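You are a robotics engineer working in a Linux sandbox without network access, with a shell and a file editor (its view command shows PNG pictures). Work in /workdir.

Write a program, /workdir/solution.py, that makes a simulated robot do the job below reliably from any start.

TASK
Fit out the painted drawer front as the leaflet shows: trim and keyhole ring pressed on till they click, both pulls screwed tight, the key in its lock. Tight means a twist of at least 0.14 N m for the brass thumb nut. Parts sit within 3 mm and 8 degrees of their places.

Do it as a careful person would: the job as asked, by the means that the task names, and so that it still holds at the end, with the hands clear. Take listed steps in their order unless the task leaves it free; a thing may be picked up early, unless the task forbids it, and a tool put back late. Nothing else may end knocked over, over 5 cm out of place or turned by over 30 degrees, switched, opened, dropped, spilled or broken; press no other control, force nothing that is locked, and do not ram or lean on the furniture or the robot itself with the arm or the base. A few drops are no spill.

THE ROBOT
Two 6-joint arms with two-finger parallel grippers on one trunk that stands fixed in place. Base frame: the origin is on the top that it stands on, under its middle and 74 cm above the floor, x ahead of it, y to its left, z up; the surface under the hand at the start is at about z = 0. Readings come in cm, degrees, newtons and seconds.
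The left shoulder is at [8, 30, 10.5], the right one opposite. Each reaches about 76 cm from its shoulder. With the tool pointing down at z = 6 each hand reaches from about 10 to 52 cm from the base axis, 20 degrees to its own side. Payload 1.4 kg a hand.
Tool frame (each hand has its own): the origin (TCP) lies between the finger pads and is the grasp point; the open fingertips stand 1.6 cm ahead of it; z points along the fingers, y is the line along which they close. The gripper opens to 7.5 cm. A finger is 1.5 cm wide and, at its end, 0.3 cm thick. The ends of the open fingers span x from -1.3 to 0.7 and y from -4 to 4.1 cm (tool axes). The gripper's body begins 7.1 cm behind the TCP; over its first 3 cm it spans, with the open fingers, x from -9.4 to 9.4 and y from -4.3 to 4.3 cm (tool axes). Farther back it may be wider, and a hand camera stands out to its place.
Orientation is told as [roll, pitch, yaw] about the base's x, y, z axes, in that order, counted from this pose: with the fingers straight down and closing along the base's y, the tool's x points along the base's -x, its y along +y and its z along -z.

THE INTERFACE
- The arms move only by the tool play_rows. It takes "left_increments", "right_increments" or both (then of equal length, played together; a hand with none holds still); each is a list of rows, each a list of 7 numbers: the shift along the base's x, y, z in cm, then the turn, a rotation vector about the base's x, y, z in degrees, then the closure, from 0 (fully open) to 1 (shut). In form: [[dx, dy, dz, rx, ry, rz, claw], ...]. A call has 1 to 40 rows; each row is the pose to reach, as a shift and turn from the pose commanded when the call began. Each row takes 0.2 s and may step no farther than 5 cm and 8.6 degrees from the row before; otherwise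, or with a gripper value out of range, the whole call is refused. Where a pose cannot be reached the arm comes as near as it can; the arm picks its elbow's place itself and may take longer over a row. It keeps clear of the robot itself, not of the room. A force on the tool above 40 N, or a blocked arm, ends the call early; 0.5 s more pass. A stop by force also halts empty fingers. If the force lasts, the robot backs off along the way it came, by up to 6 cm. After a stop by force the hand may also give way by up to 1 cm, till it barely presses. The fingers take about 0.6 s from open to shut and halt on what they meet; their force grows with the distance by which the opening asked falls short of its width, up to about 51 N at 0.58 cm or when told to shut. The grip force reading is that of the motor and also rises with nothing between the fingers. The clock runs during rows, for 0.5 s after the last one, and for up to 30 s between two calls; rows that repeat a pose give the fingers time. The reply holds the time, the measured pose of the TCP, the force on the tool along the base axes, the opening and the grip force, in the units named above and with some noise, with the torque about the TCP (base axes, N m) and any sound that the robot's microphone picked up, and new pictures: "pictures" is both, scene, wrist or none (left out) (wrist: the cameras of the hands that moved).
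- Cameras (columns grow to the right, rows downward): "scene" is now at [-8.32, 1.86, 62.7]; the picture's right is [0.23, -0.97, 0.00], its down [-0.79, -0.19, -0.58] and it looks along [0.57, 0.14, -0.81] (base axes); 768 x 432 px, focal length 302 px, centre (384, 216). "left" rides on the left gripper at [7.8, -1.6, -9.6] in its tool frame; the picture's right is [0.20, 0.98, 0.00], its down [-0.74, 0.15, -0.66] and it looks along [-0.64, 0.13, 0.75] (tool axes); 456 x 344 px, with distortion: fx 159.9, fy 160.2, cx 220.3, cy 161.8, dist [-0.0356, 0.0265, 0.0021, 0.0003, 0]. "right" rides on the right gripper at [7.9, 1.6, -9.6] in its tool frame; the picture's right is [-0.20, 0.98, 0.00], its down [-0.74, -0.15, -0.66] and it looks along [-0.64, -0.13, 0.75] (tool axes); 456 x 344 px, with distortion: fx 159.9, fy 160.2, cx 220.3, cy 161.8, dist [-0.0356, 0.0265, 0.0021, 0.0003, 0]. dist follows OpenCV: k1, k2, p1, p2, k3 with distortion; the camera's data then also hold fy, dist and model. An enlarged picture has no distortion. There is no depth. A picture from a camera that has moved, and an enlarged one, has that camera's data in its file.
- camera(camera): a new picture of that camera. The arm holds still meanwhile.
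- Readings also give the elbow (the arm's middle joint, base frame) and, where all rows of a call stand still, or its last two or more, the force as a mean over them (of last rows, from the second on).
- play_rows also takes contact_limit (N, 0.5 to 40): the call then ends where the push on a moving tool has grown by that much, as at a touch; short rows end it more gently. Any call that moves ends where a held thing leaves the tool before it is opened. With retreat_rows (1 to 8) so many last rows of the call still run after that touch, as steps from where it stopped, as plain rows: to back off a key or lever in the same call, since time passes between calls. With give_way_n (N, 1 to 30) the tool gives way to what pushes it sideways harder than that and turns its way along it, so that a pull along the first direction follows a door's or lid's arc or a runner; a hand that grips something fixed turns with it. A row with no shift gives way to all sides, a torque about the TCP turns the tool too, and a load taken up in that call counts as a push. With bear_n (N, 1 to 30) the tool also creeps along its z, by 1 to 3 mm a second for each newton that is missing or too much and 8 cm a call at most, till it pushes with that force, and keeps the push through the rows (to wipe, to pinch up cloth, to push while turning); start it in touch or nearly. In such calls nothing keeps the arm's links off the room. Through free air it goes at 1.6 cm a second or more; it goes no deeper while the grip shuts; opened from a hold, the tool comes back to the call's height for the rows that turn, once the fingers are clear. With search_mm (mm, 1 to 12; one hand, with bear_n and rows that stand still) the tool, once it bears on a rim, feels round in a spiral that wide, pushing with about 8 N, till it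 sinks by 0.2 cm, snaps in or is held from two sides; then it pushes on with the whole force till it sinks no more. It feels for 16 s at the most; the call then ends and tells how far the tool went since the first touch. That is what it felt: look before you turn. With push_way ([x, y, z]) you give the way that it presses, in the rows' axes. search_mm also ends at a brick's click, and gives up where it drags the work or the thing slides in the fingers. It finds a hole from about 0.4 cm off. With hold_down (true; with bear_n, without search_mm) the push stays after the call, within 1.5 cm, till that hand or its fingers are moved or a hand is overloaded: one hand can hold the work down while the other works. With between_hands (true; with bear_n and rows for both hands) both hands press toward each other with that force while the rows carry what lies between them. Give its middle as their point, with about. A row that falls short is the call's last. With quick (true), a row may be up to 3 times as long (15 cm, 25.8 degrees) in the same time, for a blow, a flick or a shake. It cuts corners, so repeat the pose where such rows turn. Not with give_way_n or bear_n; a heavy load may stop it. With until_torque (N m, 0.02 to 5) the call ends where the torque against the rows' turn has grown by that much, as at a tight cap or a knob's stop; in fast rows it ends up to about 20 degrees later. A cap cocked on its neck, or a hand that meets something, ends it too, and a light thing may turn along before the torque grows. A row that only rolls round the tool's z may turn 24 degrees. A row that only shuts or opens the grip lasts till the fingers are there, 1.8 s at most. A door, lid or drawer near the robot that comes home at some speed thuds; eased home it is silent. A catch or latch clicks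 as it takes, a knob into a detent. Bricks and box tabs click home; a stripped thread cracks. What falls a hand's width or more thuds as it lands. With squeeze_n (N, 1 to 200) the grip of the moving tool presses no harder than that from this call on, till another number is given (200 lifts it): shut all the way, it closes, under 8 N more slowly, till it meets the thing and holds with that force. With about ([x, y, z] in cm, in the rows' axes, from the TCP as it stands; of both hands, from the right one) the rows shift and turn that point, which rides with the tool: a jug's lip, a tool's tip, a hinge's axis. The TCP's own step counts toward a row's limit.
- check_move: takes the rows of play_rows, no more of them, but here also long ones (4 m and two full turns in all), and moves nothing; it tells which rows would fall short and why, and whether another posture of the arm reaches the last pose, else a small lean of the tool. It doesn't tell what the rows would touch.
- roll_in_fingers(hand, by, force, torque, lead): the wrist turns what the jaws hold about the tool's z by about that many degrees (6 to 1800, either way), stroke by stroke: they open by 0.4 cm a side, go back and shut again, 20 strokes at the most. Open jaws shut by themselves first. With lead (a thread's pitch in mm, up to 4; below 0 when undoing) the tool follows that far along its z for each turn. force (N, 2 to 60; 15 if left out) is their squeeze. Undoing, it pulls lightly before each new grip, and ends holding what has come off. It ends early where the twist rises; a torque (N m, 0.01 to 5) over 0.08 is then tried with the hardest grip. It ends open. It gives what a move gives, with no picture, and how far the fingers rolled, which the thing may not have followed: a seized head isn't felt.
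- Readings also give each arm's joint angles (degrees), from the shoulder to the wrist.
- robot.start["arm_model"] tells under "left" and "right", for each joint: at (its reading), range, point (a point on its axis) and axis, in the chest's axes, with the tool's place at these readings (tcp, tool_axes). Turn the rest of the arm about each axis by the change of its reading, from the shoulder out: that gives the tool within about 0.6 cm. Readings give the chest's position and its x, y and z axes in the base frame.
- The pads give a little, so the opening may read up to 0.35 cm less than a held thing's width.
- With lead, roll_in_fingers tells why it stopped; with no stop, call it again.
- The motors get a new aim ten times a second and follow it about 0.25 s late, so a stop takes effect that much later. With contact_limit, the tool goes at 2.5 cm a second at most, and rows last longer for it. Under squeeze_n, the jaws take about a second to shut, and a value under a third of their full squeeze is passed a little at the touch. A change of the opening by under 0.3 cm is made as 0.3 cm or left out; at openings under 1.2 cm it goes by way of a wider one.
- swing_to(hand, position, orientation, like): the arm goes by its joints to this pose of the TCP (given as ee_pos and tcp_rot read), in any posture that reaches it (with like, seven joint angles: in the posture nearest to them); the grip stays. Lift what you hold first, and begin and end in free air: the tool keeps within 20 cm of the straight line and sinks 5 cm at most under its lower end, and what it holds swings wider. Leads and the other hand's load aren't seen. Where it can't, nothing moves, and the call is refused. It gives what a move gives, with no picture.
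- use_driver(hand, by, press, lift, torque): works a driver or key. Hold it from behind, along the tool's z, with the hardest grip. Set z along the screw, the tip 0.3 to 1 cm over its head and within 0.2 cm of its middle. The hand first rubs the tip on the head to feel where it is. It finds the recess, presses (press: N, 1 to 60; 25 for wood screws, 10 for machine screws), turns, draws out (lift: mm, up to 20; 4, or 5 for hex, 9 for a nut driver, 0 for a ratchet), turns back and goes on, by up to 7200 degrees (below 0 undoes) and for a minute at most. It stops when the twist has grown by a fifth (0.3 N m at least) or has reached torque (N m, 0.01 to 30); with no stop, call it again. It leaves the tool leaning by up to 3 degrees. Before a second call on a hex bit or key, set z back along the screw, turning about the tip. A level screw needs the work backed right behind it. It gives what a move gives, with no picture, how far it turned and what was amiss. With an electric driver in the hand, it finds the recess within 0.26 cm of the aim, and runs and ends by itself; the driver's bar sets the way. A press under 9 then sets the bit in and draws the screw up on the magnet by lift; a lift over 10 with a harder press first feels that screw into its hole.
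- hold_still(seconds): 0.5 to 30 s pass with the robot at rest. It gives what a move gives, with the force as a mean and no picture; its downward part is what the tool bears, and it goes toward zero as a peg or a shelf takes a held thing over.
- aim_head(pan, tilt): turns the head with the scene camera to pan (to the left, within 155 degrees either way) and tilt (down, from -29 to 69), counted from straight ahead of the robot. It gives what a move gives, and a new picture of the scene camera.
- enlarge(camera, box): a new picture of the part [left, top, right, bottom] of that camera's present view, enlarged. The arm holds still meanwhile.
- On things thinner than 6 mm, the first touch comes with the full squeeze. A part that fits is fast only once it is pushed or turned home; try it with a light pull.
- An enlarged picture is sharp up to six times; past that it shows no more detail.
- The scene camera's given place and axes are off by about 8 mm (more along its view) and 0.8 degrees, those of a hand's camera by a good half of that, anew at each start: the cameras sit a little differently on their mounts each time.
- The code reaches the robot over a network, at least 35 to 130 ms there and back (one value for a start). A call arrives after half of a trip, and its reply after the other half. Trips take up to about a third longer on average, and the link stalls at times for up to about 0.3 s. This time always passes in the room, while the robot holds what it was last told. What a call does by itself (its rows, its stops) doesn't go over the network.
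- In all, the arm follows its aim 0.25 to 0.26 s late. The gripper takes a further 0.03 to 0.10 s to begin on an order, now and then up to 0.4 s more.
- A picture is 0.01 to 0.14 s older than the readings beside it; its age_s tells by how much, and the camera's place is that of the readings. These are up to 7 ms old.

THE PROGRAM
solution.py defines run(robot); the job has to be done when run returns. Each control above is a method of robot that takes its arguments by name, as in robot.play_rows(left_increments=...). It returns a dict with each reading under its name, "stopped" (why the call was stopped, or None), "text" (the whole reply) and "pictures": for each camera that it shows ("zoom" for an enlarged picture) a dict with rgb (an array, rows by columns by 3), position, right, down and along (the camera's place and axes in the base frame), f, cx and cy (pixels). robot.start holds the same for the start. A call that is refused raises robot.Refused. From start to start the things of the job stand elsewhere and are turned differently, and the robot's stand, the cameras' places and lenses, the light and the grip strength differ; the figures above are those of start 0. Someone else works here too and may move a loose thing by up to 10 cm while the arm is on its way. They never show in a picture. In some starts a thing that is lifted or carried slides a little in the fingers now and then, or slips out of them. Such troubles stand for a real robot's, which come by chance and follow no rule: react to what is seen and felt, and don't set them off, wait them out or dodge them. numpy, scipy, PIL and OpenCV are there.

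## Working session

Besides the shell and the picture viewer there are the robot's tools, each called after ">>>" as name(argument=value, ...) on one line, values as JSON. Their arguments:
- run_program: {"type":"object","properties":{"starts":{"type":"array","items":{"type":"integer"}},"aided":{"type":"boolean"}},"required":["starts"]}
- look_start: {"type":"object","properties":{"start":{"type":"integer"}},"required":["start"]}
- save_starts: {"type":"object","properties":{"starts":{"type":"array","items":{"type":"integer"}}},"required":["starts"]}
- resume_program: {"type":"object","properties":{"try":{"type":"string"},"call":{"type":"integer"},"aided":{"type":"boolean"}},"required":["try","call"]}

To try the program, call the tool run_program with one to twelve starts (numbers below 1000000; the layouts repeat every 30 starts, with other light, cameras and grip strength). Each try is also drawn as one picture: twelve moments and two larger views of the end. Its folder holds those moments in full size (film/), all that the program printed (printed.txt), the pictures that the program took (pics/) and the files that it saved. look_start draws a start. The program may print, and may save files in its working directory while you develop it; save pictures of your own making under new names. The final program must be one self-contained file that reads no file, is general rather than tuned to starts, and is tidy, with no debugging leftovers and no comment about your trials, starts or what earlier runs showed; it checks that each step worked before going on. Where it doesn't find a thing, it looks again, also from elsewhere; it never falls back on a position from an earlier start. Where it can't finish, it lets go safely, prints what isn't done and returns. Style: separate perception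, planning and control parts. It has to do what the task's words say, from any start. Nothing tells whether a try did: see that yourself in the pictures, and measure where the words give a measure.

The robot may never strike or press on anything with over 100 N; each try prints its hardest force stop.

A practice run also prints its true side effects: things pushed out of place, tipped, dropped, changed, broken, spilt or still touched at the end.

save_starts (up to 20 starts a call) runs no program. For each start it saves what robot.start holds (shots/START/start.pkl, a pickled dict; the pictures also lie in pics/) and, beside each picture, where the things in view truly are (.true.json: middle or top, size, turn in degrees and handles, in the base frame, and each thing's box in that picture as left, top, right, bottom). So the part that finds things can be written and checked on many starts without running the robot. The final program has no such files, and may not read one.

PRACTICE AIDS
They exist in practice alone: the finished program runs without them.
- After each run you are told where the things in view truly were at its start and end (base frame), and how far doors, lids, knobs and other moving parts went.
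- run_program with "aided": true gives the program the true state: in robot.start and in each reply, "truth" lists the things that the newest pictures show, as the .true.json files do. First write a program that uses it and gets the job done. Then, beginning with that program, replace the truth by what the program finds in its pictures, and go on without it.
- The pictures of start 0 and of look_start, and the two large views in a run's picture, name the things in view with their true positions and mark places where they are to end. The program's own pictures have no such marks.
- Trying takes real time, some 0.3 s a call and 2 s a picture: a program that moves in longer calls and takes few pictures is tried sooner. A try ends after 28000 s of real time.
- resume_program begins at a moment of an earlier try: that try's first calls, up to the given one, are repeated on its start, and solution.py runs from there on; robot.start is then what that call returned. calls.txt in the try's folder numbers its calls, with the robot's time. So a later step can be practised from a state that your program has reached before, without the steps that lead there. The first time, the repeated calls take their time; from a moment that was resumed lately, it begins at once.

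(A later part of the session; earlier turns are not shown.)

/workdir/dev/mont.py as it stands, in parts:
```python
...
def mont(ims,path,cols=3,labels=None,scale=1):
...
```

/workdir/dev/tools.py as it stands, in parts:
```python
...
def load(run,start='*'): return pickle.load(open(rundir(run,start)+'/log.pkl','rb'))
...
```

```bash
cd /workdir && cat src/p60_planning.py src/p70_arm.py dev/exp.py dev/exp2.py dev/tools.py dev/base.py dev/build.py
```

```text
# ======================================================================================
# Planning: clearance, routes and grasps
# ======================================================================================

def finger_samples():
    """Points on the faces of the finger on the +y side, with the jaws shut."""
    sections = np.array([FINGER_TIP, FINGER_WAIST, FINGER_ROOT])
    sections[0, :, 2] = FINGERTIP
    sections = np.vstack([np.linspace(sections[0], sections[1], 9), np.linspace(sections[1], sections[2], 5)[1:]])
    return np.vstack([np.linspace(section[:2], section[2:], 6).reshape(-1, 3) for section in sections])


def housing_samples():
    """Points on the gripper's carriages, its motors and its camera."""
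    def grid(*ranges):
        return np.array(list(itertools.product(*(np.linspace(*r) for r in ranges))))
    motors = np.vstack([at_height(circle(3.2, (-4.4, 0), 8), z) for z in (-11, -15, -19)])
    return np.vstack([grid((-8, 0.7, 5), (-5.5, 5.5, 7), (-7, -7, 1)), grid((2, 9.4, 5), (-3, 3, 4), (-11, -8.2, 2)), motors])


FINGER_SAMPLES, HOUSING_SAMPLES = finger_samples(), housing_samples()


def both_fingers(gap):
    finger = FINGER_SAMPLES + [0, gap / 2, 0]
    return np.vstack([finger, finger * [1, -1, 1]])


def carry_points(poses, points):
    """The points, given in the frame of each of the poses."""
    return points @ np.swapaxes(poses[..., :3, :3], -1, -2) + poses[..., None, :3, 3]


class Relief:
    """The heights of everything that stands on the table, on a grid."""
    CELL, CORNER, CELLS = 0.15, np.array([-45.0, -78.0]), (640, 1040)

    def __init__(self, pieces):
        self.heights = np.full(self.CELLS, TABLE_LEVEL, np.float32)
        for piece in sorted(pieces, key=lambda piece: piece.points[:, 2].max()):
            cells = (((piece.points[:, :2] - self.CORNER) / self.CELL - 0.5)[:, ::-1] * 16).astype(np.int32)
            outline = cv2.convexHull(cells) if piece.normal is None else cells
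            cv2.fillPoly(self.heights, [outline], float(piece.points[:, 2].max()), shift=4)
        self.widened = {}

    def height(self, points, margin):
        """The greatest height within the margin round each point."""
        if margin not in self.widened:
            size = 2 * int(round(margin / self.CELL)) + 1
            self.widened[margin] = cv2.dilate(self.heights, cv2.getStructuringElement(cv2.MORPH_ELLIPSE, (size, size)))
        cells = np.clip(((points[..., :2] - self.CORNER) / self.CELL).astype(int), 0, np.array(self.CELLS) - 1)
        return self.widened[margin][cells[..., 0], cells[..., 1]]

    def clearance(self, poses, points, margin):
        """How far the lowest of the points stays above things, in each of the poses."""
        points = carry_points(poses, points)
        return (points[..., 2] - self.height(points, margin)).min(axis=-1)


def distance_to_segment(points, start, end):
    run = end - start
    share = np.clip(((points - start) * run).sum(axis=-1) / (run * run).sum(axis=-1), 0, 1)
    return np.linalg.norm(points - start - share[..., None] * run, axis=-1)


class Workspace:
    """Where one arm can hold its gripper, given the robot's own columns and the things on the table."""
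    UPPER_ARM_RADIUS = 4.5

    def __init__(self, errors, columns, relief):
        self.errors, self.linkage, self.columns, self.relief = errors, errors.linkage, columns, relief

    def room_to_robot(self, poses, angles):
        points = carry_points(poses, np.vstack([HOUSING_SAMPLES, both_fingers(4)[::40]]))
        shoulders, elbows = (joint[..., None, :] for joint in self.linkage.upper_arms(angles))
        rooms = [distance_to_segment(points, shoulders, elbows).min(axis=-1) - self.UPPER_ARM_RADIUS]
        for start, end, radius in self.columns:
            rooms.append(distance_to_segment(points, start, end).min(axis=-1) - radius)
            if np.linalg.norm(start[:2] - self.linkage.points[0, :2]) > 1:
                rooms.append(distance_to_segment(elbows[..., 0, :], start, end) - radius - self.UPPER_ARM_RADIUS)
        return np.min(rooms, axis=0)

    def costs(self, poses, gap, hover):
        """How ill each pose suits the tool with that opening; infinite where it can't be taken."""
        poses, index = np.unique(np.round(poses, 4) + 0.0, axis=0, return_inverse=True)
        angles = self.errors.angles_for(poses)
        above = self.errors.angles_for(make_pose(position=hover * Z_AXIS) @ poses)
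        slack = np.minimum(self.linkage.slack(angles), self.linkage.slack(above) + 2)
        level = np.abs(poses[:, 2, 1]) < np.sin(np.radians(14))
        good = (slack > 0) & level & (poses[:, 2, 2] < -0.5)
        costs = np.full(len(poses), np.inf)
        poses, fingers = poses[good], both_fingers(gap)
        rooms = [(self.relief.clearance(poses, fingers, 0.0), 0.1, 0.05, 30),
                 (self.relief.clearance(poses, fingers, 0.15), 0.1, 0.1, 3),
                 (self.relief.clearance(poses, fingers, 0.45), 0.1, 0.3, 1),
                 (self.relief.clearance(poses, HOUSING_SAMPLES, 1.05), 1.2, 0.8, 10),
                 (self.room_to_robot(poses, angles[good]), 2.5, 2.0, 10), (slack[good], 6, 6, 1)]
        costs[good] = sum(price * np.clip((wanted - room) / scale, 0, 1) for room, wanted, scale, price in rooms)
        costs[good] += 20 * np.abs(poses[:, 2, 1]) + 0.3 * (angles[good, 5] / 100) ** 2
        costs[good] += np.where((rooms[3][0] < 0) | (rooms[4][0] < 0), np.inf, 0)
        return costs[index.ravel()]

    def lifted(self, angles, level):
        """The angles with the tool raised to the level, leaning outward as far as its reach demands."""
        pose = self.errors.true_pose(angles)
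        if pose[2, 3] >= level:
            return angles
        hinge = self.linkage.chain(angles)[2][1]
        poses = np.array([nudged(pose, np.r_[0, 0, level - pose[2, 3], -lean * hinge]) for lean in range(0, 45, 3)])
        options = self.errors.angles_for(poses)
        slack = self.linkage.slack(options)
        if slack.max() < -2:
            return angles - [0, 1.2 * (level - pose[2, 3]), 0, 0, 0, 0]
        return options[np.argmax(np.minimum(slack, 0))]

    def route(self, start, goal, load):
        """Sets of angles that lead up, across and down to the goal; the load is points that ride with the tool."""
        points = np.vstack([HOUSING_SAMPLES, load])
        for level in (-2, 2, 4, 6, 8, 10, 13, 16, 20):
            nodes = [self.lifted(start, level), self.lifted(goal, level)]
            poses = np.array([self.errors.true_pose(angles) for angles in np.linspace(*nodes, 24)])
            if self.relief.clearance(poses, points, 1.5).min() > 1.5:
                break
        return nodes + [goal]


PAD = np.array([-0.1, 0, FINGERTIP - 0.4])
LEANS = (0, -6, 6, -12, 12, -20, 20, -28, 28, -36, 36, -44, 44)


def grasps_of(kind):
    """The tool's poses in the part's frame, and what each costs."""
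    poses, costs = [], []
    for (rank, point), yaw, lean in itertools.product(enumerate(kind.grip_points), kind.grip_yaws, LEANS):
        axes = rotation(yaw * Z_AXIS) @ rotation(lean * Y_AXIS) @ FINGERS_DOWN
        pose = make_pose(axes, point - axes @ PAD)
        poses.append(raised(pose, max(0, kind.floor - apply(pose, FINGER_SAMPLES)[:, 2].min())))
        costs.append((lean / 14) ** 2 + 0.8 * ((rank + 1) // 2))
    return np.array(poses), np.array(costs)


def turns_of(pose, count):
    return [pose @ flat_pose(0, 0, 0, 360 * index / count) for index in range(count)]


# ======================================================================================
# Control: one arm with its gripper and camera
# ======================================================================================

class Link:
    """The robot's controls; keeps the latest readings."""

    def __init__(self, robot):
        self.robot, self.start, self.readings = robot, robot.start, robot.start
        self.base = np.eye(4)

    def call(self, control, **arguments):
        reply = getattr(self.robot, control)(**arguments)
        if "left_ee_pos" in reply:
            self.readings = reply
        return reply

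    def picture(self, camera, box):
        return self.call("enlarge", camera=camera, box=[int(round(value)) for value in box])["pictures"]["zoom"]


def camera_pose(picture):
    axes = np.transpose([picture["right"], picture["down"], picture["along"]])
    return make_pose(Rotation.from_matrix(axes).as_matrix(), picture["position"])


def view_of(picture, pose):
    return View(picture["rgb"], picture["f"], (picture["cx"], picture["cy"]), pose)


def box_round(pixels, size, least_width):
    """The box, shaped like the picture and inside it, that holds the pixels."""
    low, high = np.clip(pixels.min(axis=0), 0, size), np.clip(pixels.max(axis=0), 0, size)
    extent = size * min(1.0, max(least_width / size[0], *((high - low) / size)))
    corner = np.clip((low + high - extent) / 2, 0, size - extent)
    return np.r_[corner, corner + extent]


class Arm:
    ROW_SHIFT, ROW_TURN, ROW_JOINTS = 3.0, 7.0, 5.0

    def __init__(self, link, side):
        self.link, self.side = link, side
        chest = make_pose(np.transpose(link.start["chest axes"]), link.start["chest position"])
        self.linkage = Linkage(link.start["arm_model"][side], link.base @ chest)
        self.errors = ArmErrors(self.linkage, self.angles())
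        picture = link.start["pictures"][side]
        self.lens = view_of(picture, np.eye(4))
        self.mount = inverse(self.reading()) @ link.base @ camera_pose(picture)
        self.closure = max(0.0, 1 - self.gap() / OPEN_GAP)

    def read(self, name):
        return self.link.readings[f"{self.side}_{name}"]

    def angles(self):
        return np.array(self.read("joint angles"))[JOINTS]

    def gap(self):
        return self.read("finger_gap")

    def force(self):
        return self.link.base[:3, :3] @ self.read("contact_force")

    def reading(self):
        axes = Rotation.from_euler("xyz", self.read("tcp_rot"), degrees=True).as_matrix() @ FINGERS_DOWN
        return self.link.base @ make_pose(axes, self.read("ee_pos"))

    def pose(self):
        """Where the tool is believed to be."""
        return self.errors.correction(self.angles()) @ self.reading()

    def call(self, control, **arguments):
        reply = self.link.call(control, **arguments)
        self.errors.follow(self.angles())
        return reply

    def play(self, steps, **options):
        """Plays steps, given in the kit's axes, as rows."""
        to_base = self.link.base[:3, :3]
        rows = [[*map(float, step[:3] @ to_base), *map(float, step[3:] @ to_base), float(self.closure)] for step in steps]
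        return self.call("play_rows", **{f"{self.side}_increments": rows}, **options)

    def shift(self, step, pace=1.0, **options):
        """Moves along a straight line by the step."""
        share = max(np.linalg.norm(step[:3]) / self.ROW_SHIFT, np.linalg.norm(step[3:]) / self.ROW_TURN) / pace
        count = int(np.clip(np.ceil(share), 1, 40))
        return self.play([step * (row + 1) / count for row in range(count)], **options)

    def glide(self, pose, pace=1.0, **options):
        return self.shift(step_between(self.reading(), self.errors.reading_for(pose)), pace, **options)

    def swing(self, waypoints):
        """Moves by the joints through the given sets of angles."""
        path = [self.angles()]
        for angles in waypoints:
            count = max(1, int(np.ceil(np.abs(angles - path[-1]).max() / self.ROW_JOINTS)))
            while True:
                leg = np.linspace(path[-1], angles, count + 1)
                poses = [self.linkage.pose(node) for node in leg]
                steps = np.array([step_between(a, b) for a, b in zip(poses, poses[1:])])
                if np.all(np.linalg.norm(steps.reshape(-1, 2, 3), axis=2) <= [self.ROW_SHIFT, self.ROW_TURN]):
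                    break
                count += 1
            path += list(leg[1:])
        poses = [self.linkage.pose(node) for node in path]
        for first in range(0, len(poses) - 1, 40):
            reply = self.play([step_between(poses[first], pose) for pose in poses[first + 1:first + 41]])
            if reply["stopped"]:
                return False
        return True

    def set_gap(self, gap, **options):
        self.closure = float(np.clip(1 - gap / OPEN_GAP, 0, 1))
        return self.play([np.zeros(6)] * 2, **options)

    def view(self, points=None, least_width=76):
        """A picture of all that the camera sees, or an enlarged one of some points."""
        camera, size = self.pose() @ self.mount, self.lens.size
        box = np.r_[0, 0, size] if points is None else box_round(self.lens.project(apply(inverse(camera), points)),
                                                                size, least_width)
        return view_of(self.link.picture(self.side, box), camera)

    def locate(self, views, scenery, in_hand=()):
        """Corrects the believed pose, and the views' poses, by fitting the fixed things to the views."""
        believed, doubt = self.pose(), self.errors.doubt()
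        carry = carried_to(-believed[:3, 3])
        nearby = [(shape, believed @ pose) for shape, pose in [*in_hand, (gripper_shape(self.gap()), np.eye(4))]]
        width = 2.5 * max(view.focal for view in views) * (np.sqrt(np.trace(doubt[:3, :3])) / 18 + 0.002)
        reaches = [reach for reach in (40, 28, 20, 14, 9, 6) if reach < width] + [4, 3, 2]
        fit = fit_shape(views, scenery, np.eye(4), carry @ doubt @ carry.T, reaches, in_front=nearby)
        back = np.linalg.inv(carry)
        self.errors.learn(step_between(believed, inverse(fit.pose) @ believed), back @ fit.covariance @ back.T)
        for view in views:
            view.pose = inverse(fit.pose) @ view.pose
        return fit

    def calibrate(self, scenery):
        """Finds where the camera sits by fitting the fingers to a picture of them."""
        tool, fingers = self.pose(), Shape(finger_pieces(self.gap()))
        view = self.view(apply(tool, fingers.points[fingers.points[:, 2] > -2] * 1.4))
        view.pose = self.mount
        doubt = spread(np.array([0.5, 0.5, 0.8]), 0.4, self.mount[:3, :3], self.mount[:3, 3])
        fits = [fit_shape([view], fingers, make_pose(position=self.mount[:3, :3] @ guess), doubt, [30, 20, 12, 8, 5, 3, 2],
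                          behind=[(scenery, inverse(tool))], prior=np.eye(4))
                for guess in np.vstack([np.zeros(3), 0.7 * np.eye(3), -0.7 * np.eye(3)])]
        best = max(fits, key=lambda fit: fit.match)
        self.mount = inverse(best.pose) @ self.mount
        return best
import sys,pickle,time
sys.path.insert(0,'/workdir/dev')
from tools import *
from base import Rec
def stacked(*shapes):
    out=[]
    for i,s in enumerate(shapes): out+=s.pieces
    return Shape(out)
KIT=stacked(SHEET,BOARD)
def truth(o): return o.get('truth',[])
def setup(robot):
    rob=Rec(robot); link=Link(rob)
    th=truth(robot.start); th=th['things'] if isinstance(th,dict) else th
    k=np.mean([t['centre'] for t in th if 'plate' in t['name']],0)+[7.2,0,0]; k[2]=3.4
    link.base=make_pose(position=-k)
    return rob,link,Arm(link,'left'),Arm(link,'right')
def down(x,y,z,roll=0,lean=0): return make_pose(rotation(roll*Z_AXIS)@rotation(lean*Y_AXIS)@FINGERS_DOWN,(x,y,z))
def goto(a,G):
    q=a.linkage.solve(a.errors.reading_for(G)); assert a.linkage.slack(q)>-3,(q,G)
    a.swing([q])
def fix(a,pts=None,scen=None,**k):
    v=[a.view()]+([a.view(pts)] if pts is not None else []); b=a.pose(); f=a.locate(v,scen or KIT,**k)
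    print('  fix',a.side,step_between(b,a.pose()).round(2),'match %.2f'%f.match,f.samples); return v
from exp import *
def grasp_pose(kind,yaw,lean,point=0):
    axes=rotation(yaw*Z_AXIS)@rotation(lean*Y_AXIS)@FINGERS_DOWN
    G=make_pose(axes,kind.grip_points[point]-axes@[.05,0,FINGERTIP-.4])
    low=apply(G,[(.62,0,FINGERTIP),(-.51,0,FINGERTIP)])[:,2].min()
    return raised(G,max(0,kind.floor-low))
def heard(r): return [l for l in r['text'].split('\n') if not l.startswith(('left','right','chest','head','t:'))]
def around(shape,pose,pad=.8,maxr=5):
    c=np.clip(shape.corners,-maxr,maxr); return apply(pose,c+np.sign(c-c.mean(0))*pad)
class Exp:
    def __init__(s,rob,L,R): s.rob=rob; s.L=L; s.R=R; s.pieces=list(KIT.pieces); s.scen=KIT; s.log=[]
    def start(s,arms=None):
        for a,g in ((s.L,1),(s.R,-1)):
            if arms is None or a in arms:
                goto(a,down(3,g*14,9)); f=a.calibrate(KIT); print('mount',a.mount[:3,3],f.match); fix(a)
            s.park(a)
    def space(s,a):
        cols=[(b.linkage.points[0]-[0,0,7],b.linkage.points[0]+[0,0,7],4.5) for b in (s.L,s.R)]+[(apply(a.link.base,(0,0,0)),apply(a.link.base,(-3,0,60)),3.)]
        return Workspace(a.errors,cols,Relief(s.pieces))
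    def goto(s,a,G,load=None):
        q=a.linkage.solve(a.errors.reading_for(G)); assert a.linkage.slack(q)>-3,(q,G)
        a.swing(s.space(a).route(a.angles(),q,both_fingers(a.gap()) if load is None else load))
    def up(s,a,z): a.swing([s.space(a).lifted(a.angles(),z)])
    def plan(s,a,kind,P,seat,drop=0):
        t=time.time(); g,c=grasps_of(kind); w=s.space(a); c=c+w.costs(P@g,kind.width+1.4,2.5)
        seats=turns_of(seat,kind.symmetry); C=w.costs((np.array([raised(x,drop) for x in seats])[:,None]@g).reshape(-1,4,4),kind.width+.5,kind.entry+1.2-seat[2,3]).reshape(len(seats),-1)+c
        C+=np.array([(np.linalg.norm(step_between(P,x)[3:])/180)**2 for x in seats])[:,None]*(3 if kind is LONG_MOULDING else .3)
        i,j=np.unravel_index(np.argmin(C),C.shape); print('plan',C[i,j],c[j],'seat turn',i,'grasp yaw %.0f lean %.0f'%(yaw_of(g[j]@make_pose(FINGERS_DOWN)),180-tilt_of(g[j])),g[j][:3,3].round(2),'%.2fs'%(time.time()-t))
        return g[j],seats[i]
    def park(s,a): a.swing([np.array([-45,-10,95,70,90,0.])])
    def note(s,tag,views,**k): s.log.append(dict(tag=tag,views=[(v.rgb,v.focal,v.centre,v.pose) for v in views],**k))
    def truth(s,name):
        for n,k,o in s.rob.log[::-1]:
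            th=truth(o); th=th['things'] if isinstance(th,dict) else th
            if th: return [((np.array(t['centre'])+s.L.link.base[:3,3]).round(2).tolist(),t['yaw'],t['tilt']) for t in th if name.split()[-1] in t['name']]
    def look_part(s,a,kind,P,reach=[25,18,12,8,5,3,2],cov=None):
        v=[a.view(),a.view(around(kind.shape,P))]; b=a.pose()
        f=a.locate(v,s.scen); g=(gripper_shape(a.gap()),a.pose())
        F=fit_shape(v,kind.shape,P,spread(np.array([.5,.5,.1]),np.array([.5,.5,5])) if cov is None else cov,reach,behind=[(s.scen,np.eye(4))],in_front=[g])
        print('  look',step_between(b,a.pose()).round(2),'m%.2f'%f.match,'part',F.pose[:3,3].round(2),rotation_vector(F.pose[:3,:3]).round(1),'m%.2f'%F.match)
        s.note('part',v,kind=kind.name,pose=F.pose,tool=a.pose(),gap=a.gap()); return F.pose
    def look_held(s,a,kind,H,seat=None,cov=None):
        T=a.pose(); pts=around(kind.shape,T@H)
        if seat is not None: pts=np.vstack([pts,around(kind.shape,seat)])
        v=[a.view(),a.view(pts)]; f=a.locate(v,s.scen,in_hand=[(kind.shape,H)]); T2=a.pose()
        F=fit_shape(v,kind.shape,T2@H,spread(.15,2.) if cov is None else cov,[14,9,6,4,3,2],behind=[(s.scen,np.eye(4))],in_front=[(gripper_shape(a.gap()),T2)])
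        H2=inverse(T2)@F.pose
        print('  held',step_between(T,T2).round(2),'m%.2f'%f.match,'dH',step_between(T2@H,F.pose).round(2),'m%.2f'%F.match,'err',step_between(seat,F.pose).round(2) if seat is not None else F.pose[:3,3].round(2))
        s.note('held',v,kind=kind.name,pose=F.pose,tool=T2,gap=a.gap()); return H2
    def pick(s,a,kind,P,g,lift=2.5):
        print('PICK',kind.name)
        a.closure=1-min(7.5,kind.width+1.4)/7.5
        q=a.errors.angles_for(P@g); w=s.space(a); a.swing(w.route(a.angles(),w.lifted(q,(P@g)[2,3]+6),both_fingers(4))); fix(a,scen=s.scen); a.glide(raised(P@g,2.5)); P=s.look_part(a,kind,P)
        a.glide(raised(P@g,1.0),.4); P=s.look_part(a,kind,P,[8,5,3,2]); a.glide(P@g,.2); a.glide(P@g); P=s.look_part(a,kind,P,[5,3,2]); print('  at',step_between(P@g,a.pose()).round(2))
        r=a.set_gap(0); print('  gap',a.gap(),a.read('grasp_force'),heard(r)); H=inverse(a.pose())@P
        H=s.look_held(a,kind,H); r=a.shift(np.array([0,0,lift,0,0,0.]),.5); print('  gap',a.gap(),heard(r)); H=s.look_held(a,kind,H); print('  truth',s.truth(kind.name)); return H
    def hover(s,a,kind,H,seat,off=(0,0,0,0,0,0)):
        top=seat.copy(); top[2,3]=kind.entry; top=nudged(top,np.array(off,float))
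        w=s.space(a); G=top@inverse(H); s.up(a,7); a.swing(w.route(a.angles(),w.lifted(a.errors.angles_for(G),G[2,3]+3.5),apply(H,kind.shape.points[::10]))); fix(a,scen=s.scen,in_hand=[(kind.shape,H)])
        for h in (1.2,.35,.3,.3):
            a.glide(raised(top,h)@inverse(H),.4); H=s.look_held(a,kind,H,seat)
            e=step_between(top,a.pose()@H)
            if h<1 and np.linalg.norm(e[:2])<.06: break
        return H
    def show(s,a,H,seat,r): print('   ',step_between(seat,a.pose()@H).round(2),'F',a.force().round(1),'gap',a.gap(),heard(r))
    def job(s,a,kind,P,seat,press=(4,8,14,22,30)):
        g,seat=s.plan(a,kind,P,seat); H=s.pick(a,kind,P,g); print('PLACE'); H=s.hover(a,kind,H,seat)
        r=a.shift(np.array([0,0,-(a.pose()@H)[2,3]+seat[2,3]-.8,0,0,0]),.06,contact_limit=3); s.show(a,H,seat,r); H=s.look_held(a,kind,H,seat)
        for n in press:
            r=a.play([np.zeros(6)]*10,bear_n=n); print('  bear',n); s.show(a,H,seat,r); H=s.look_held(a,kind,H,seat)
            if 'snap' in r['text']: break
        s.release(a,kind,H,seat)
    def release(s,a,kind,H,seat):
        if a.force()[2]>3: r=a.play([np.zeros(6)]*10,bear_n=1); print('  relieve'); s.show(a,H,seat,r)
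        P=a.pose()@H; r=a.set_gap(kind.width+1.0); print('  open',a.force().round(1),heard(r)); a.shift(np.array([0,0,3,0,0,0.]),.4)
        P=s.look_part(a,kind,seat if kind is not NUT else P,[14,9,6,4,3,2],spread(.2,2)); print('  RESULT',step_between(seat,P).round(2),s.truth(kind.name))
        s.pieces+=moved(kind.shape.pieces,P); s.scen=Shape(s.pieces); s.up(a,8)

    def lay(s,a,kind,P,seat,drop):
        g,seat=s.plan(a,kind,P,seat,drop); H=s.pick(a,kind,P,g,lift=4 if kind is KEY else 2.5); print('PLACE'); H=s.hover(a,kind,H,seat)
        for i in range(6):
            z=(a.pose()@H)[2,3]-seat[2,3]-drop
            if z<.08 or a.force()[2]>8: break
            r=a.shift(np.array([0,0,-min(z,.5),0,0,0]),.06,contact_limit=4); s.show(a,H,seat,r); H=s.look_held(a,kind,H,seat)
        return H,seat
import sys,pickle,glob,time
sys.path.insert(0,'/workdir/dev')
import build; S=build.load()
from sol import *
from mont import mont
from stitch import stitch
np.set_printoptions(precision=3,suppress=True,linewidth=170)
def rundir(run,start='*'): return glob.glob(f'/workdir/runs/{int(run):03d}_start{start}')[0]
def load(run,start='*'): return pickle.load(open(rundir(run,start)+'/log.pkl','rb'))
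def cam_pose(p): return make_pose(Rotation.from_matrix(np.array([p['right'],p['down'],p['along']]).T).as_matrix(),p['position'])
def mkview(p,pose=None):
    rgb=p['rgb']; c=(p['cx'],p['cy'])
    if 'dist' in p:
        K=np.array([[p['f'],0,p['cx']-.5],[0,p['fy'],p['cy']-.5],[0,0,1]]); K2=K.copy(); K2[1,1]=p['f']
        m=cv2.initUndistortRectifyMap(K,np.array(p['dist']),None,K2,rgb.shape[1::-1],cv2.CV_32FC1); rgb=cv2.remap(rgb,*m,cv2.INTER_CUBIC)
    return View(rgb,p['f'],c,cam_pose(p) if pose is None else pose)
def overlay(view,bodies,which=None,scale=2,edges=None):
    im=cv2.resize(view.rgb,None,fx=scale,fy=scale,interpolation=cv2.INTER_CUBIC)
    d=Drawing(view,bodies)
    for b in (range(len(bodies)) if which is None else which):
        e=d.edges(b,2.0)
        if e is None: continue
        e.search(2.5)
        for u,t,o in zip(e.pixels,e.trust()/e.weights,e.offsets):
            c=(0,255,0) if t>.3 and abs(o)<1.2 else (255,0,255)
            x,y=(u*scale).astype(int); im[y,x]=c
    return im
def ortho(v,x0,x1,y0,y1,z,res,grid=1.0):
    xs=x1-(np.arange(int((x1-x0)/res))+.5)*res; ys=y1-(np.arange(int((y1-y0)/res))+.5)*res
    Y,X=np.meshgrid(ys,xs); u=v.project(np.stack([X,Y,np.full_like(X,z)],-1))-.5
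    im=cv2.remap(v.rgb,u[...,0].astype('f4'),u[...,1].astype('f4'),cv2.INTER_CUBIC)
    if grid:
        for x in range(int(np.ceil(x0)),int(np.floor(x1))+1):
            r=int((x1-x)/res); cv2.putText(im,str(x),(0,r),0,.4,(255,255,255))
            for y in range(int(np.ceil(y0)),int(np.floor(y1))+1):
                c=int((y1-y)/res); cv2.drawMarker(im,(c,r),(0,255,255),cv2.MARKER_CROSS,4)
        for y in range(int(np.ceil(y0)),int(np.floor(y1))+1): cv2.putText(im,str(y),(int((y1-y)/res),12),0,.4,(255,255,255))
    return im
def save(im,name='o'): cv2.imwrite(f'/workdir/pics/{name}.png',im[...,::-1])
def loadW(run,start='*'):
    W=pickle.load(open(rundir(run,start)+'/W.pkl','rb'))
    for w in W: w['views']=[View(*v) for v in w['views']]
    return W
KINDS={k.name:k for k in vars(S).values() if isinstance(k,Kind)}; KINDS.update({k.name:k for k in LEAVES})
def dots(v,bodies,which,col=(0,255,0),sp=4.):
    im=v.rgb.copy(); d=Drawing(v,bodies)
    for b in which:
        e=d.edges(b,sp)
        if e is not None:
            for u in e.pixels.astype(int): im[u[1],u[0]]=col
    return im
import numpy as np, pickle, time
from scipy.spatial.transform import Rotation as Rot
R_DOWN = np.diag([-1.0, 1.0, -1.0])
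def rv(v): return Rot.from_rotvec(np.radians(v)).as_matrix()
def logR(R): return np.degrees(Rot.from_matrix(R).as_rotvec())
def rpy(a): return Rot.from_euler('xyz', a, degrees=True).as_matrix() @ R_DOWN
def T(R=np.eye(3), p=(0,0,0)):
    M=np.eye(4); M[:3,:3]=R; M[:3,3]=p; return M
def inv(M): return T(M[:3,:3].T, -M[:3,:3].T@M[:3,3])
J=[0,1,3,4,5,6]
class Kin:
    def __init__(s, start, side):
        m=start['arm_model'][side]
        s.q0=np.array(m['at'])[J]; s.lim=np.array(m['range'])[J]
        c=np.array(start['chest position'])
        s.pt=np.array(m['point'])[J]+c; s.ax=np.array(m['axis'])[J]; s.ax/=np.linalg.norm(s.ax,axis=1)[:,None]
        s.T0=T(Rot.from_matrix(np.array(m['tool_axes']).T).as_matrix(), np.array(m['tcp'])+c)
    def fk(s,q,jac=False):
        M=np.eye(4); A=[];P=[]
        for i in range(6):
            A.append(M[:3,:3]@s.ax[i]); P.append(M[:3,:3]@s.pt[i]+M[:3,3])
            R=rv(s.ax[i]*(q[i]-s.q0[i])); M=M@T(R,s.pt[i]-R@s.pt[i])
        M=M@s.T0
        if not jac: return M
        A=np.array(A);P=np.array(P)
        return M, np.vstack([np.radians(np.cross(A,M[:3,3]-P)).T, A.T]),A,P
    def ik(s,G,q=None):
        q=np.array([0,25,76,79,90,0.]) if q is None else np.array(q,float)
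        for it in range(100):
            M,Jc,_,_=s.fk(q,True)
            e=np.r_[G[:3,3]-M[:3,3], logR(G[:3,:3]@M[:3,:3].T)]
            if np.abs(e).max()<1e-3: return q,True
            d=np.linalg.solve(Jc.T@Jc+1e-3*np.eye(6),Jc.T@e)
            d*=min(1,15/np.abs(d).max())
            q=np.clip(q+d,s.lim[:,0],s.lim[:,1])
        return q,False
class Rec:
    def __init__(s,robot): s.r=robot; s.log=[('start',{},robot.start)]; s.last=robot.start; s.start=robot.start
    def __getattr__(s,n):
        f=getattr(s.r,n)
        def g(**k):
            t=time.time(); o=f(**k); o['_wall']=time.time()-t; s.log.append((n,k,o))
            if 'left_ee_pos' in o: s.last=o
            return o
        return g
    def save(s): pickle.dump(s.log,open('log.pkl','wb'))
class Hand:
    def __init__(s,rob,side):
        s.rob=rob; s.side=side; s.kin=Kin(rob.start,side); s.claw=0.0
    def pose(s): r=s.rob.last; return T(rpy(r[s.side+'_tcp_rot']), r[s.side+'_ee_pos'])
    def q(s): return np.array(s.rob.last[s.side+'_joint angles'])[J]
    def rows(s,rows,**k): return s.rob.play_rows(**{s.side+'_increments':[list(map(float,r)) for r in rows]},**k)
    def go(s,G,step=3.0,astep=7.0,**k):
        M=s.pose(); dp=G[:3,3]-M[:3,3]; dr=logR(G[:3,:3]@M[:3,:3].T)
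        n=int(max(1,np.ceil(np.linalg.norm(dp)/step),np.ceil(np.linalg.norm(dr)/astep)))
        return s.rows([np.r_[dp*i/n,dr*i/n,s.claw] for i in range(1,n+1)],**k)
    def err(s,G):
        M=s.pose(); return np.r_[M[:3,3]-G[:3,3],logR(M[:3,:3]@G[:3,:3].T)]
def proj(p,X):
    d=np.array(X)-p['position']; z=d@p['along']
    return np.stack([p['cx']+p['f']*(d@p['right'])/z, p['cy']+p['f']*(d@p['down'])/z],-1)
def camT(p): return T(Rot.from_matrix(np.array([p['right'],p['down'],p['along']]).T).as_matrix(),p['position'])
def goq(h,q1):
    q0=h.q(); q1=np.array(q1,float)
    n=max(1,int(np.ceil(np.abs(q1-q0).max()/3.5)))
    for a in range(0,n,20):
        Ma=h.kin.fk(q0+(q1-q0)*a/n); rows=[]
        for i in range(a+1,min(n,a+20)+1):
            G=h.kin.fk(q0+(q1-q0)*i/n); rows.append(np.r_[G[:3,3]-Ma[:3,3],logR(G[:3,:3]@Ma[:3,:3].T),h.claw])
        r=h.rows(rows)
    return r
import glob,sys,types
def source(upto='p99'):
    return ''.join(open(f).read() for f in sorted(glob.glob('/workdir/src/p*.py')) if f.split('/')[-1][:3]<=upto)
def load(upto='p99'):
    import os
    path=f'/tmp/sol_{os.getpid()}.py'; open(path,'w').write(source(upto))
    m=types.ModuleType('sol'); m.__file__=path; sys.modules['sol']=m
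    exec(compile(source(upto),path,'exec'),m.__dict__); return m
if __name__=='__main__': open('/workdir/solution.py','w').write(source())
```

View /workdir/start0/pics/000_scene.png

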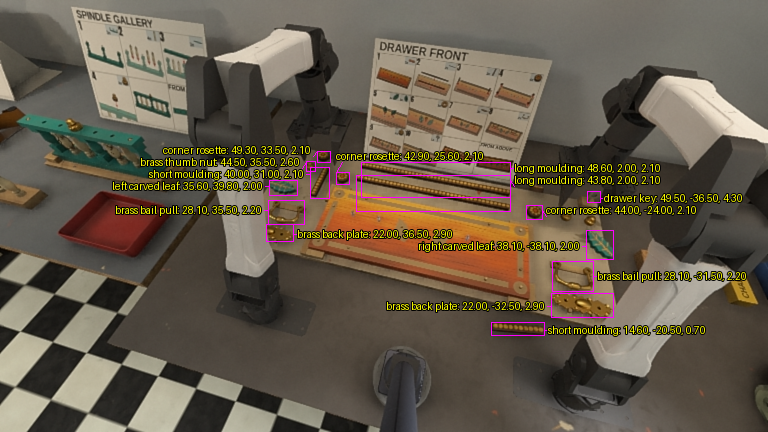

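```bash
cd /workdir && cat > /tmp/a.py <<'E'
import sys; sys.path.insert(0,'dev')
from tools import *
L=load(16,5)
for n,k,o in L:
    p=o.get('pictures',{})
    print(n,{a:(b if not isinstance(b,list) or len(b)<6 else '...') for a,b in k.items()},{c:(v['rgb'].shape,round(v['f'],1),round(v['cx']),round(v['cy'])) for c,v in p.items()} if n in('start','aim_head') or k.get('camera')=='scene' else '', round(o.get('_wall',0),1), o.get('t'))
    if len(L)>30 and L.index((n,k,o))>30: break
E
python3 /tmp/a.py 2>&1 | head -40; ls runs | tail -30; cat dev/mont.py dev/stitch.py
```

```text
start {} {'scene': ((432, 768, 3), 292.2, 384, 216), 'right': ((344, 456, 3), 159.9, 220, 162), 'left': ((344, 456, 3), 159.9, 220, 162)} 0 0.0
play_rows {'left_increments': '...'}  2.5 2.6
play_rows {'right_increments': '...'}  3.3 5.6
aim_head {'pan': 0, 'tilt': 58} {'scene': ((432, 768, 3), 292.2, 384, 216)} 2.8 6.8
aim_head {'pan': -25.82099197418928, 'tilt': 56} {'scene': ((432, 768, 3), 292.2, 384, 216)} 3.0 8.1
enlarge {'camera': 'scene', 'box': [396, 135, 636, 270]} {'zoom': ((432, 768, 3), 934.9, -38, 259)} 1.3 None
enlarge {'camera': 'scene', 'box': [234, 174, 546, 349]} {'zoom': ((432, 768, 3), 719.2, 369, 104)} 0.9 None
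enlarge {'camera': 'scene', 'box': [38, 223, 409, 432]} {'zoom': ((432, 768, 3), 603.9, 716, -14)} 1.0 None
enlarge {'camera': 'scene', 'box': [369, 87, 549, 188]} {'zoom': ((432, 768, 3), 1246.6, 64, 551)} 1.2 None
enlarge {'camera': 'scene', 'box': [235, 116, 460, 242]} {'zoom': ((432, 768, 3), 997.2, 509, 342)} 0.8 None
enlarge {'camera': 'scene', 'box': [65, 151, 348, 311]} {'zoom': ((432, 768, 3), 788.8, 863, 176)} 1.0 None
002_start1
003_start0
004_start0
005_start8
006_start12
007_start12
008_start12
009_start12
010_start12
011_start12
012_start12
013_start12
014_start12
015_start12
016_start0
016_start1
016_start2
016_start3
016_start4
016_start5
016_start6
016_start7
017_start12
import numpy as np,cv2
def mont(ims,path,cols=3,labels=None,scale=1):
    ims=[cv2.resize(i,None,fx=scale,fy=scale,interpolation=cv2.INTER_AREA if scale<1 else cv2.INTER_CUBIC) if scale!=1 else i for i in ims]
    h=max(i.shape[0] for i in ims); w=max(i.shape[1] for i in ims); rows=-(-len(ims)//cols)
    W=np.zeros((h*rows,w*cols,3),np.uint8)
    for k,i in enumerate(ims):
        i=np.ascontiguousarray(i).copy()
        if labels is not None: cv2.putText(i,str(labels[k]),(3,14),0,.5,(255,255,255),1)
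        W[k//cols*h:k//cols*h+i.shape[0],k%cols*w:k%cols*w+i.shape[1]]=i
    cv2.imwrite(path,W[...,::-1])
import pickle,sys,numpy as np,cv2
def load(run): return pickle.load(open(f'/workdir/runs/{run}/log.pkl','rb'))
def stitch(Z):
    f=Z[0]['f']; cx=max(z['cx'] for z in Z); cy=max(z['cy'] for z in Z)
    W=int(max(cx-z['cx']+z['rgb'].shape[1] for z in Z)+.5); H=int(max(cy-z['cy']+z['rgb'].shape[0] for z in Z)+.5)
    im=np.zeros((H,W,3),np.uint8)
    for z in Z:
        x=int(round(cx-z['cx']));y=int(round(cy-z['cy'])); h,w=z['rgb'].shape[:2]; im[y:y+h,x:x+w]=z['rgb']
    return dict(Z[0],rgb=im,cx=cx,cy=cy)
```

```bash
cd /workdir && cat > /tmp/a.py <<'E'
import sys; sys.path.insert(0,'dev')
from tools import *
ims=[]
for s in (0,1,2,3,5,6,7):
    L=load(16,s)
    ims.append([o for n,k,o in L if n=='aim_head'][1]['pictures']['scene']['rgb'])
mont(ims,'pics/o.png',2,[0,1,2,3,5,6,7])
L=load(16,5)
mont([o['pictures']['zoom']['rgb'] for n,k,o in L if k.get('camera')=='scene'],'pics/o2.png',2)
E
python3 /tmp/a.py
```

```text
(no output)
```

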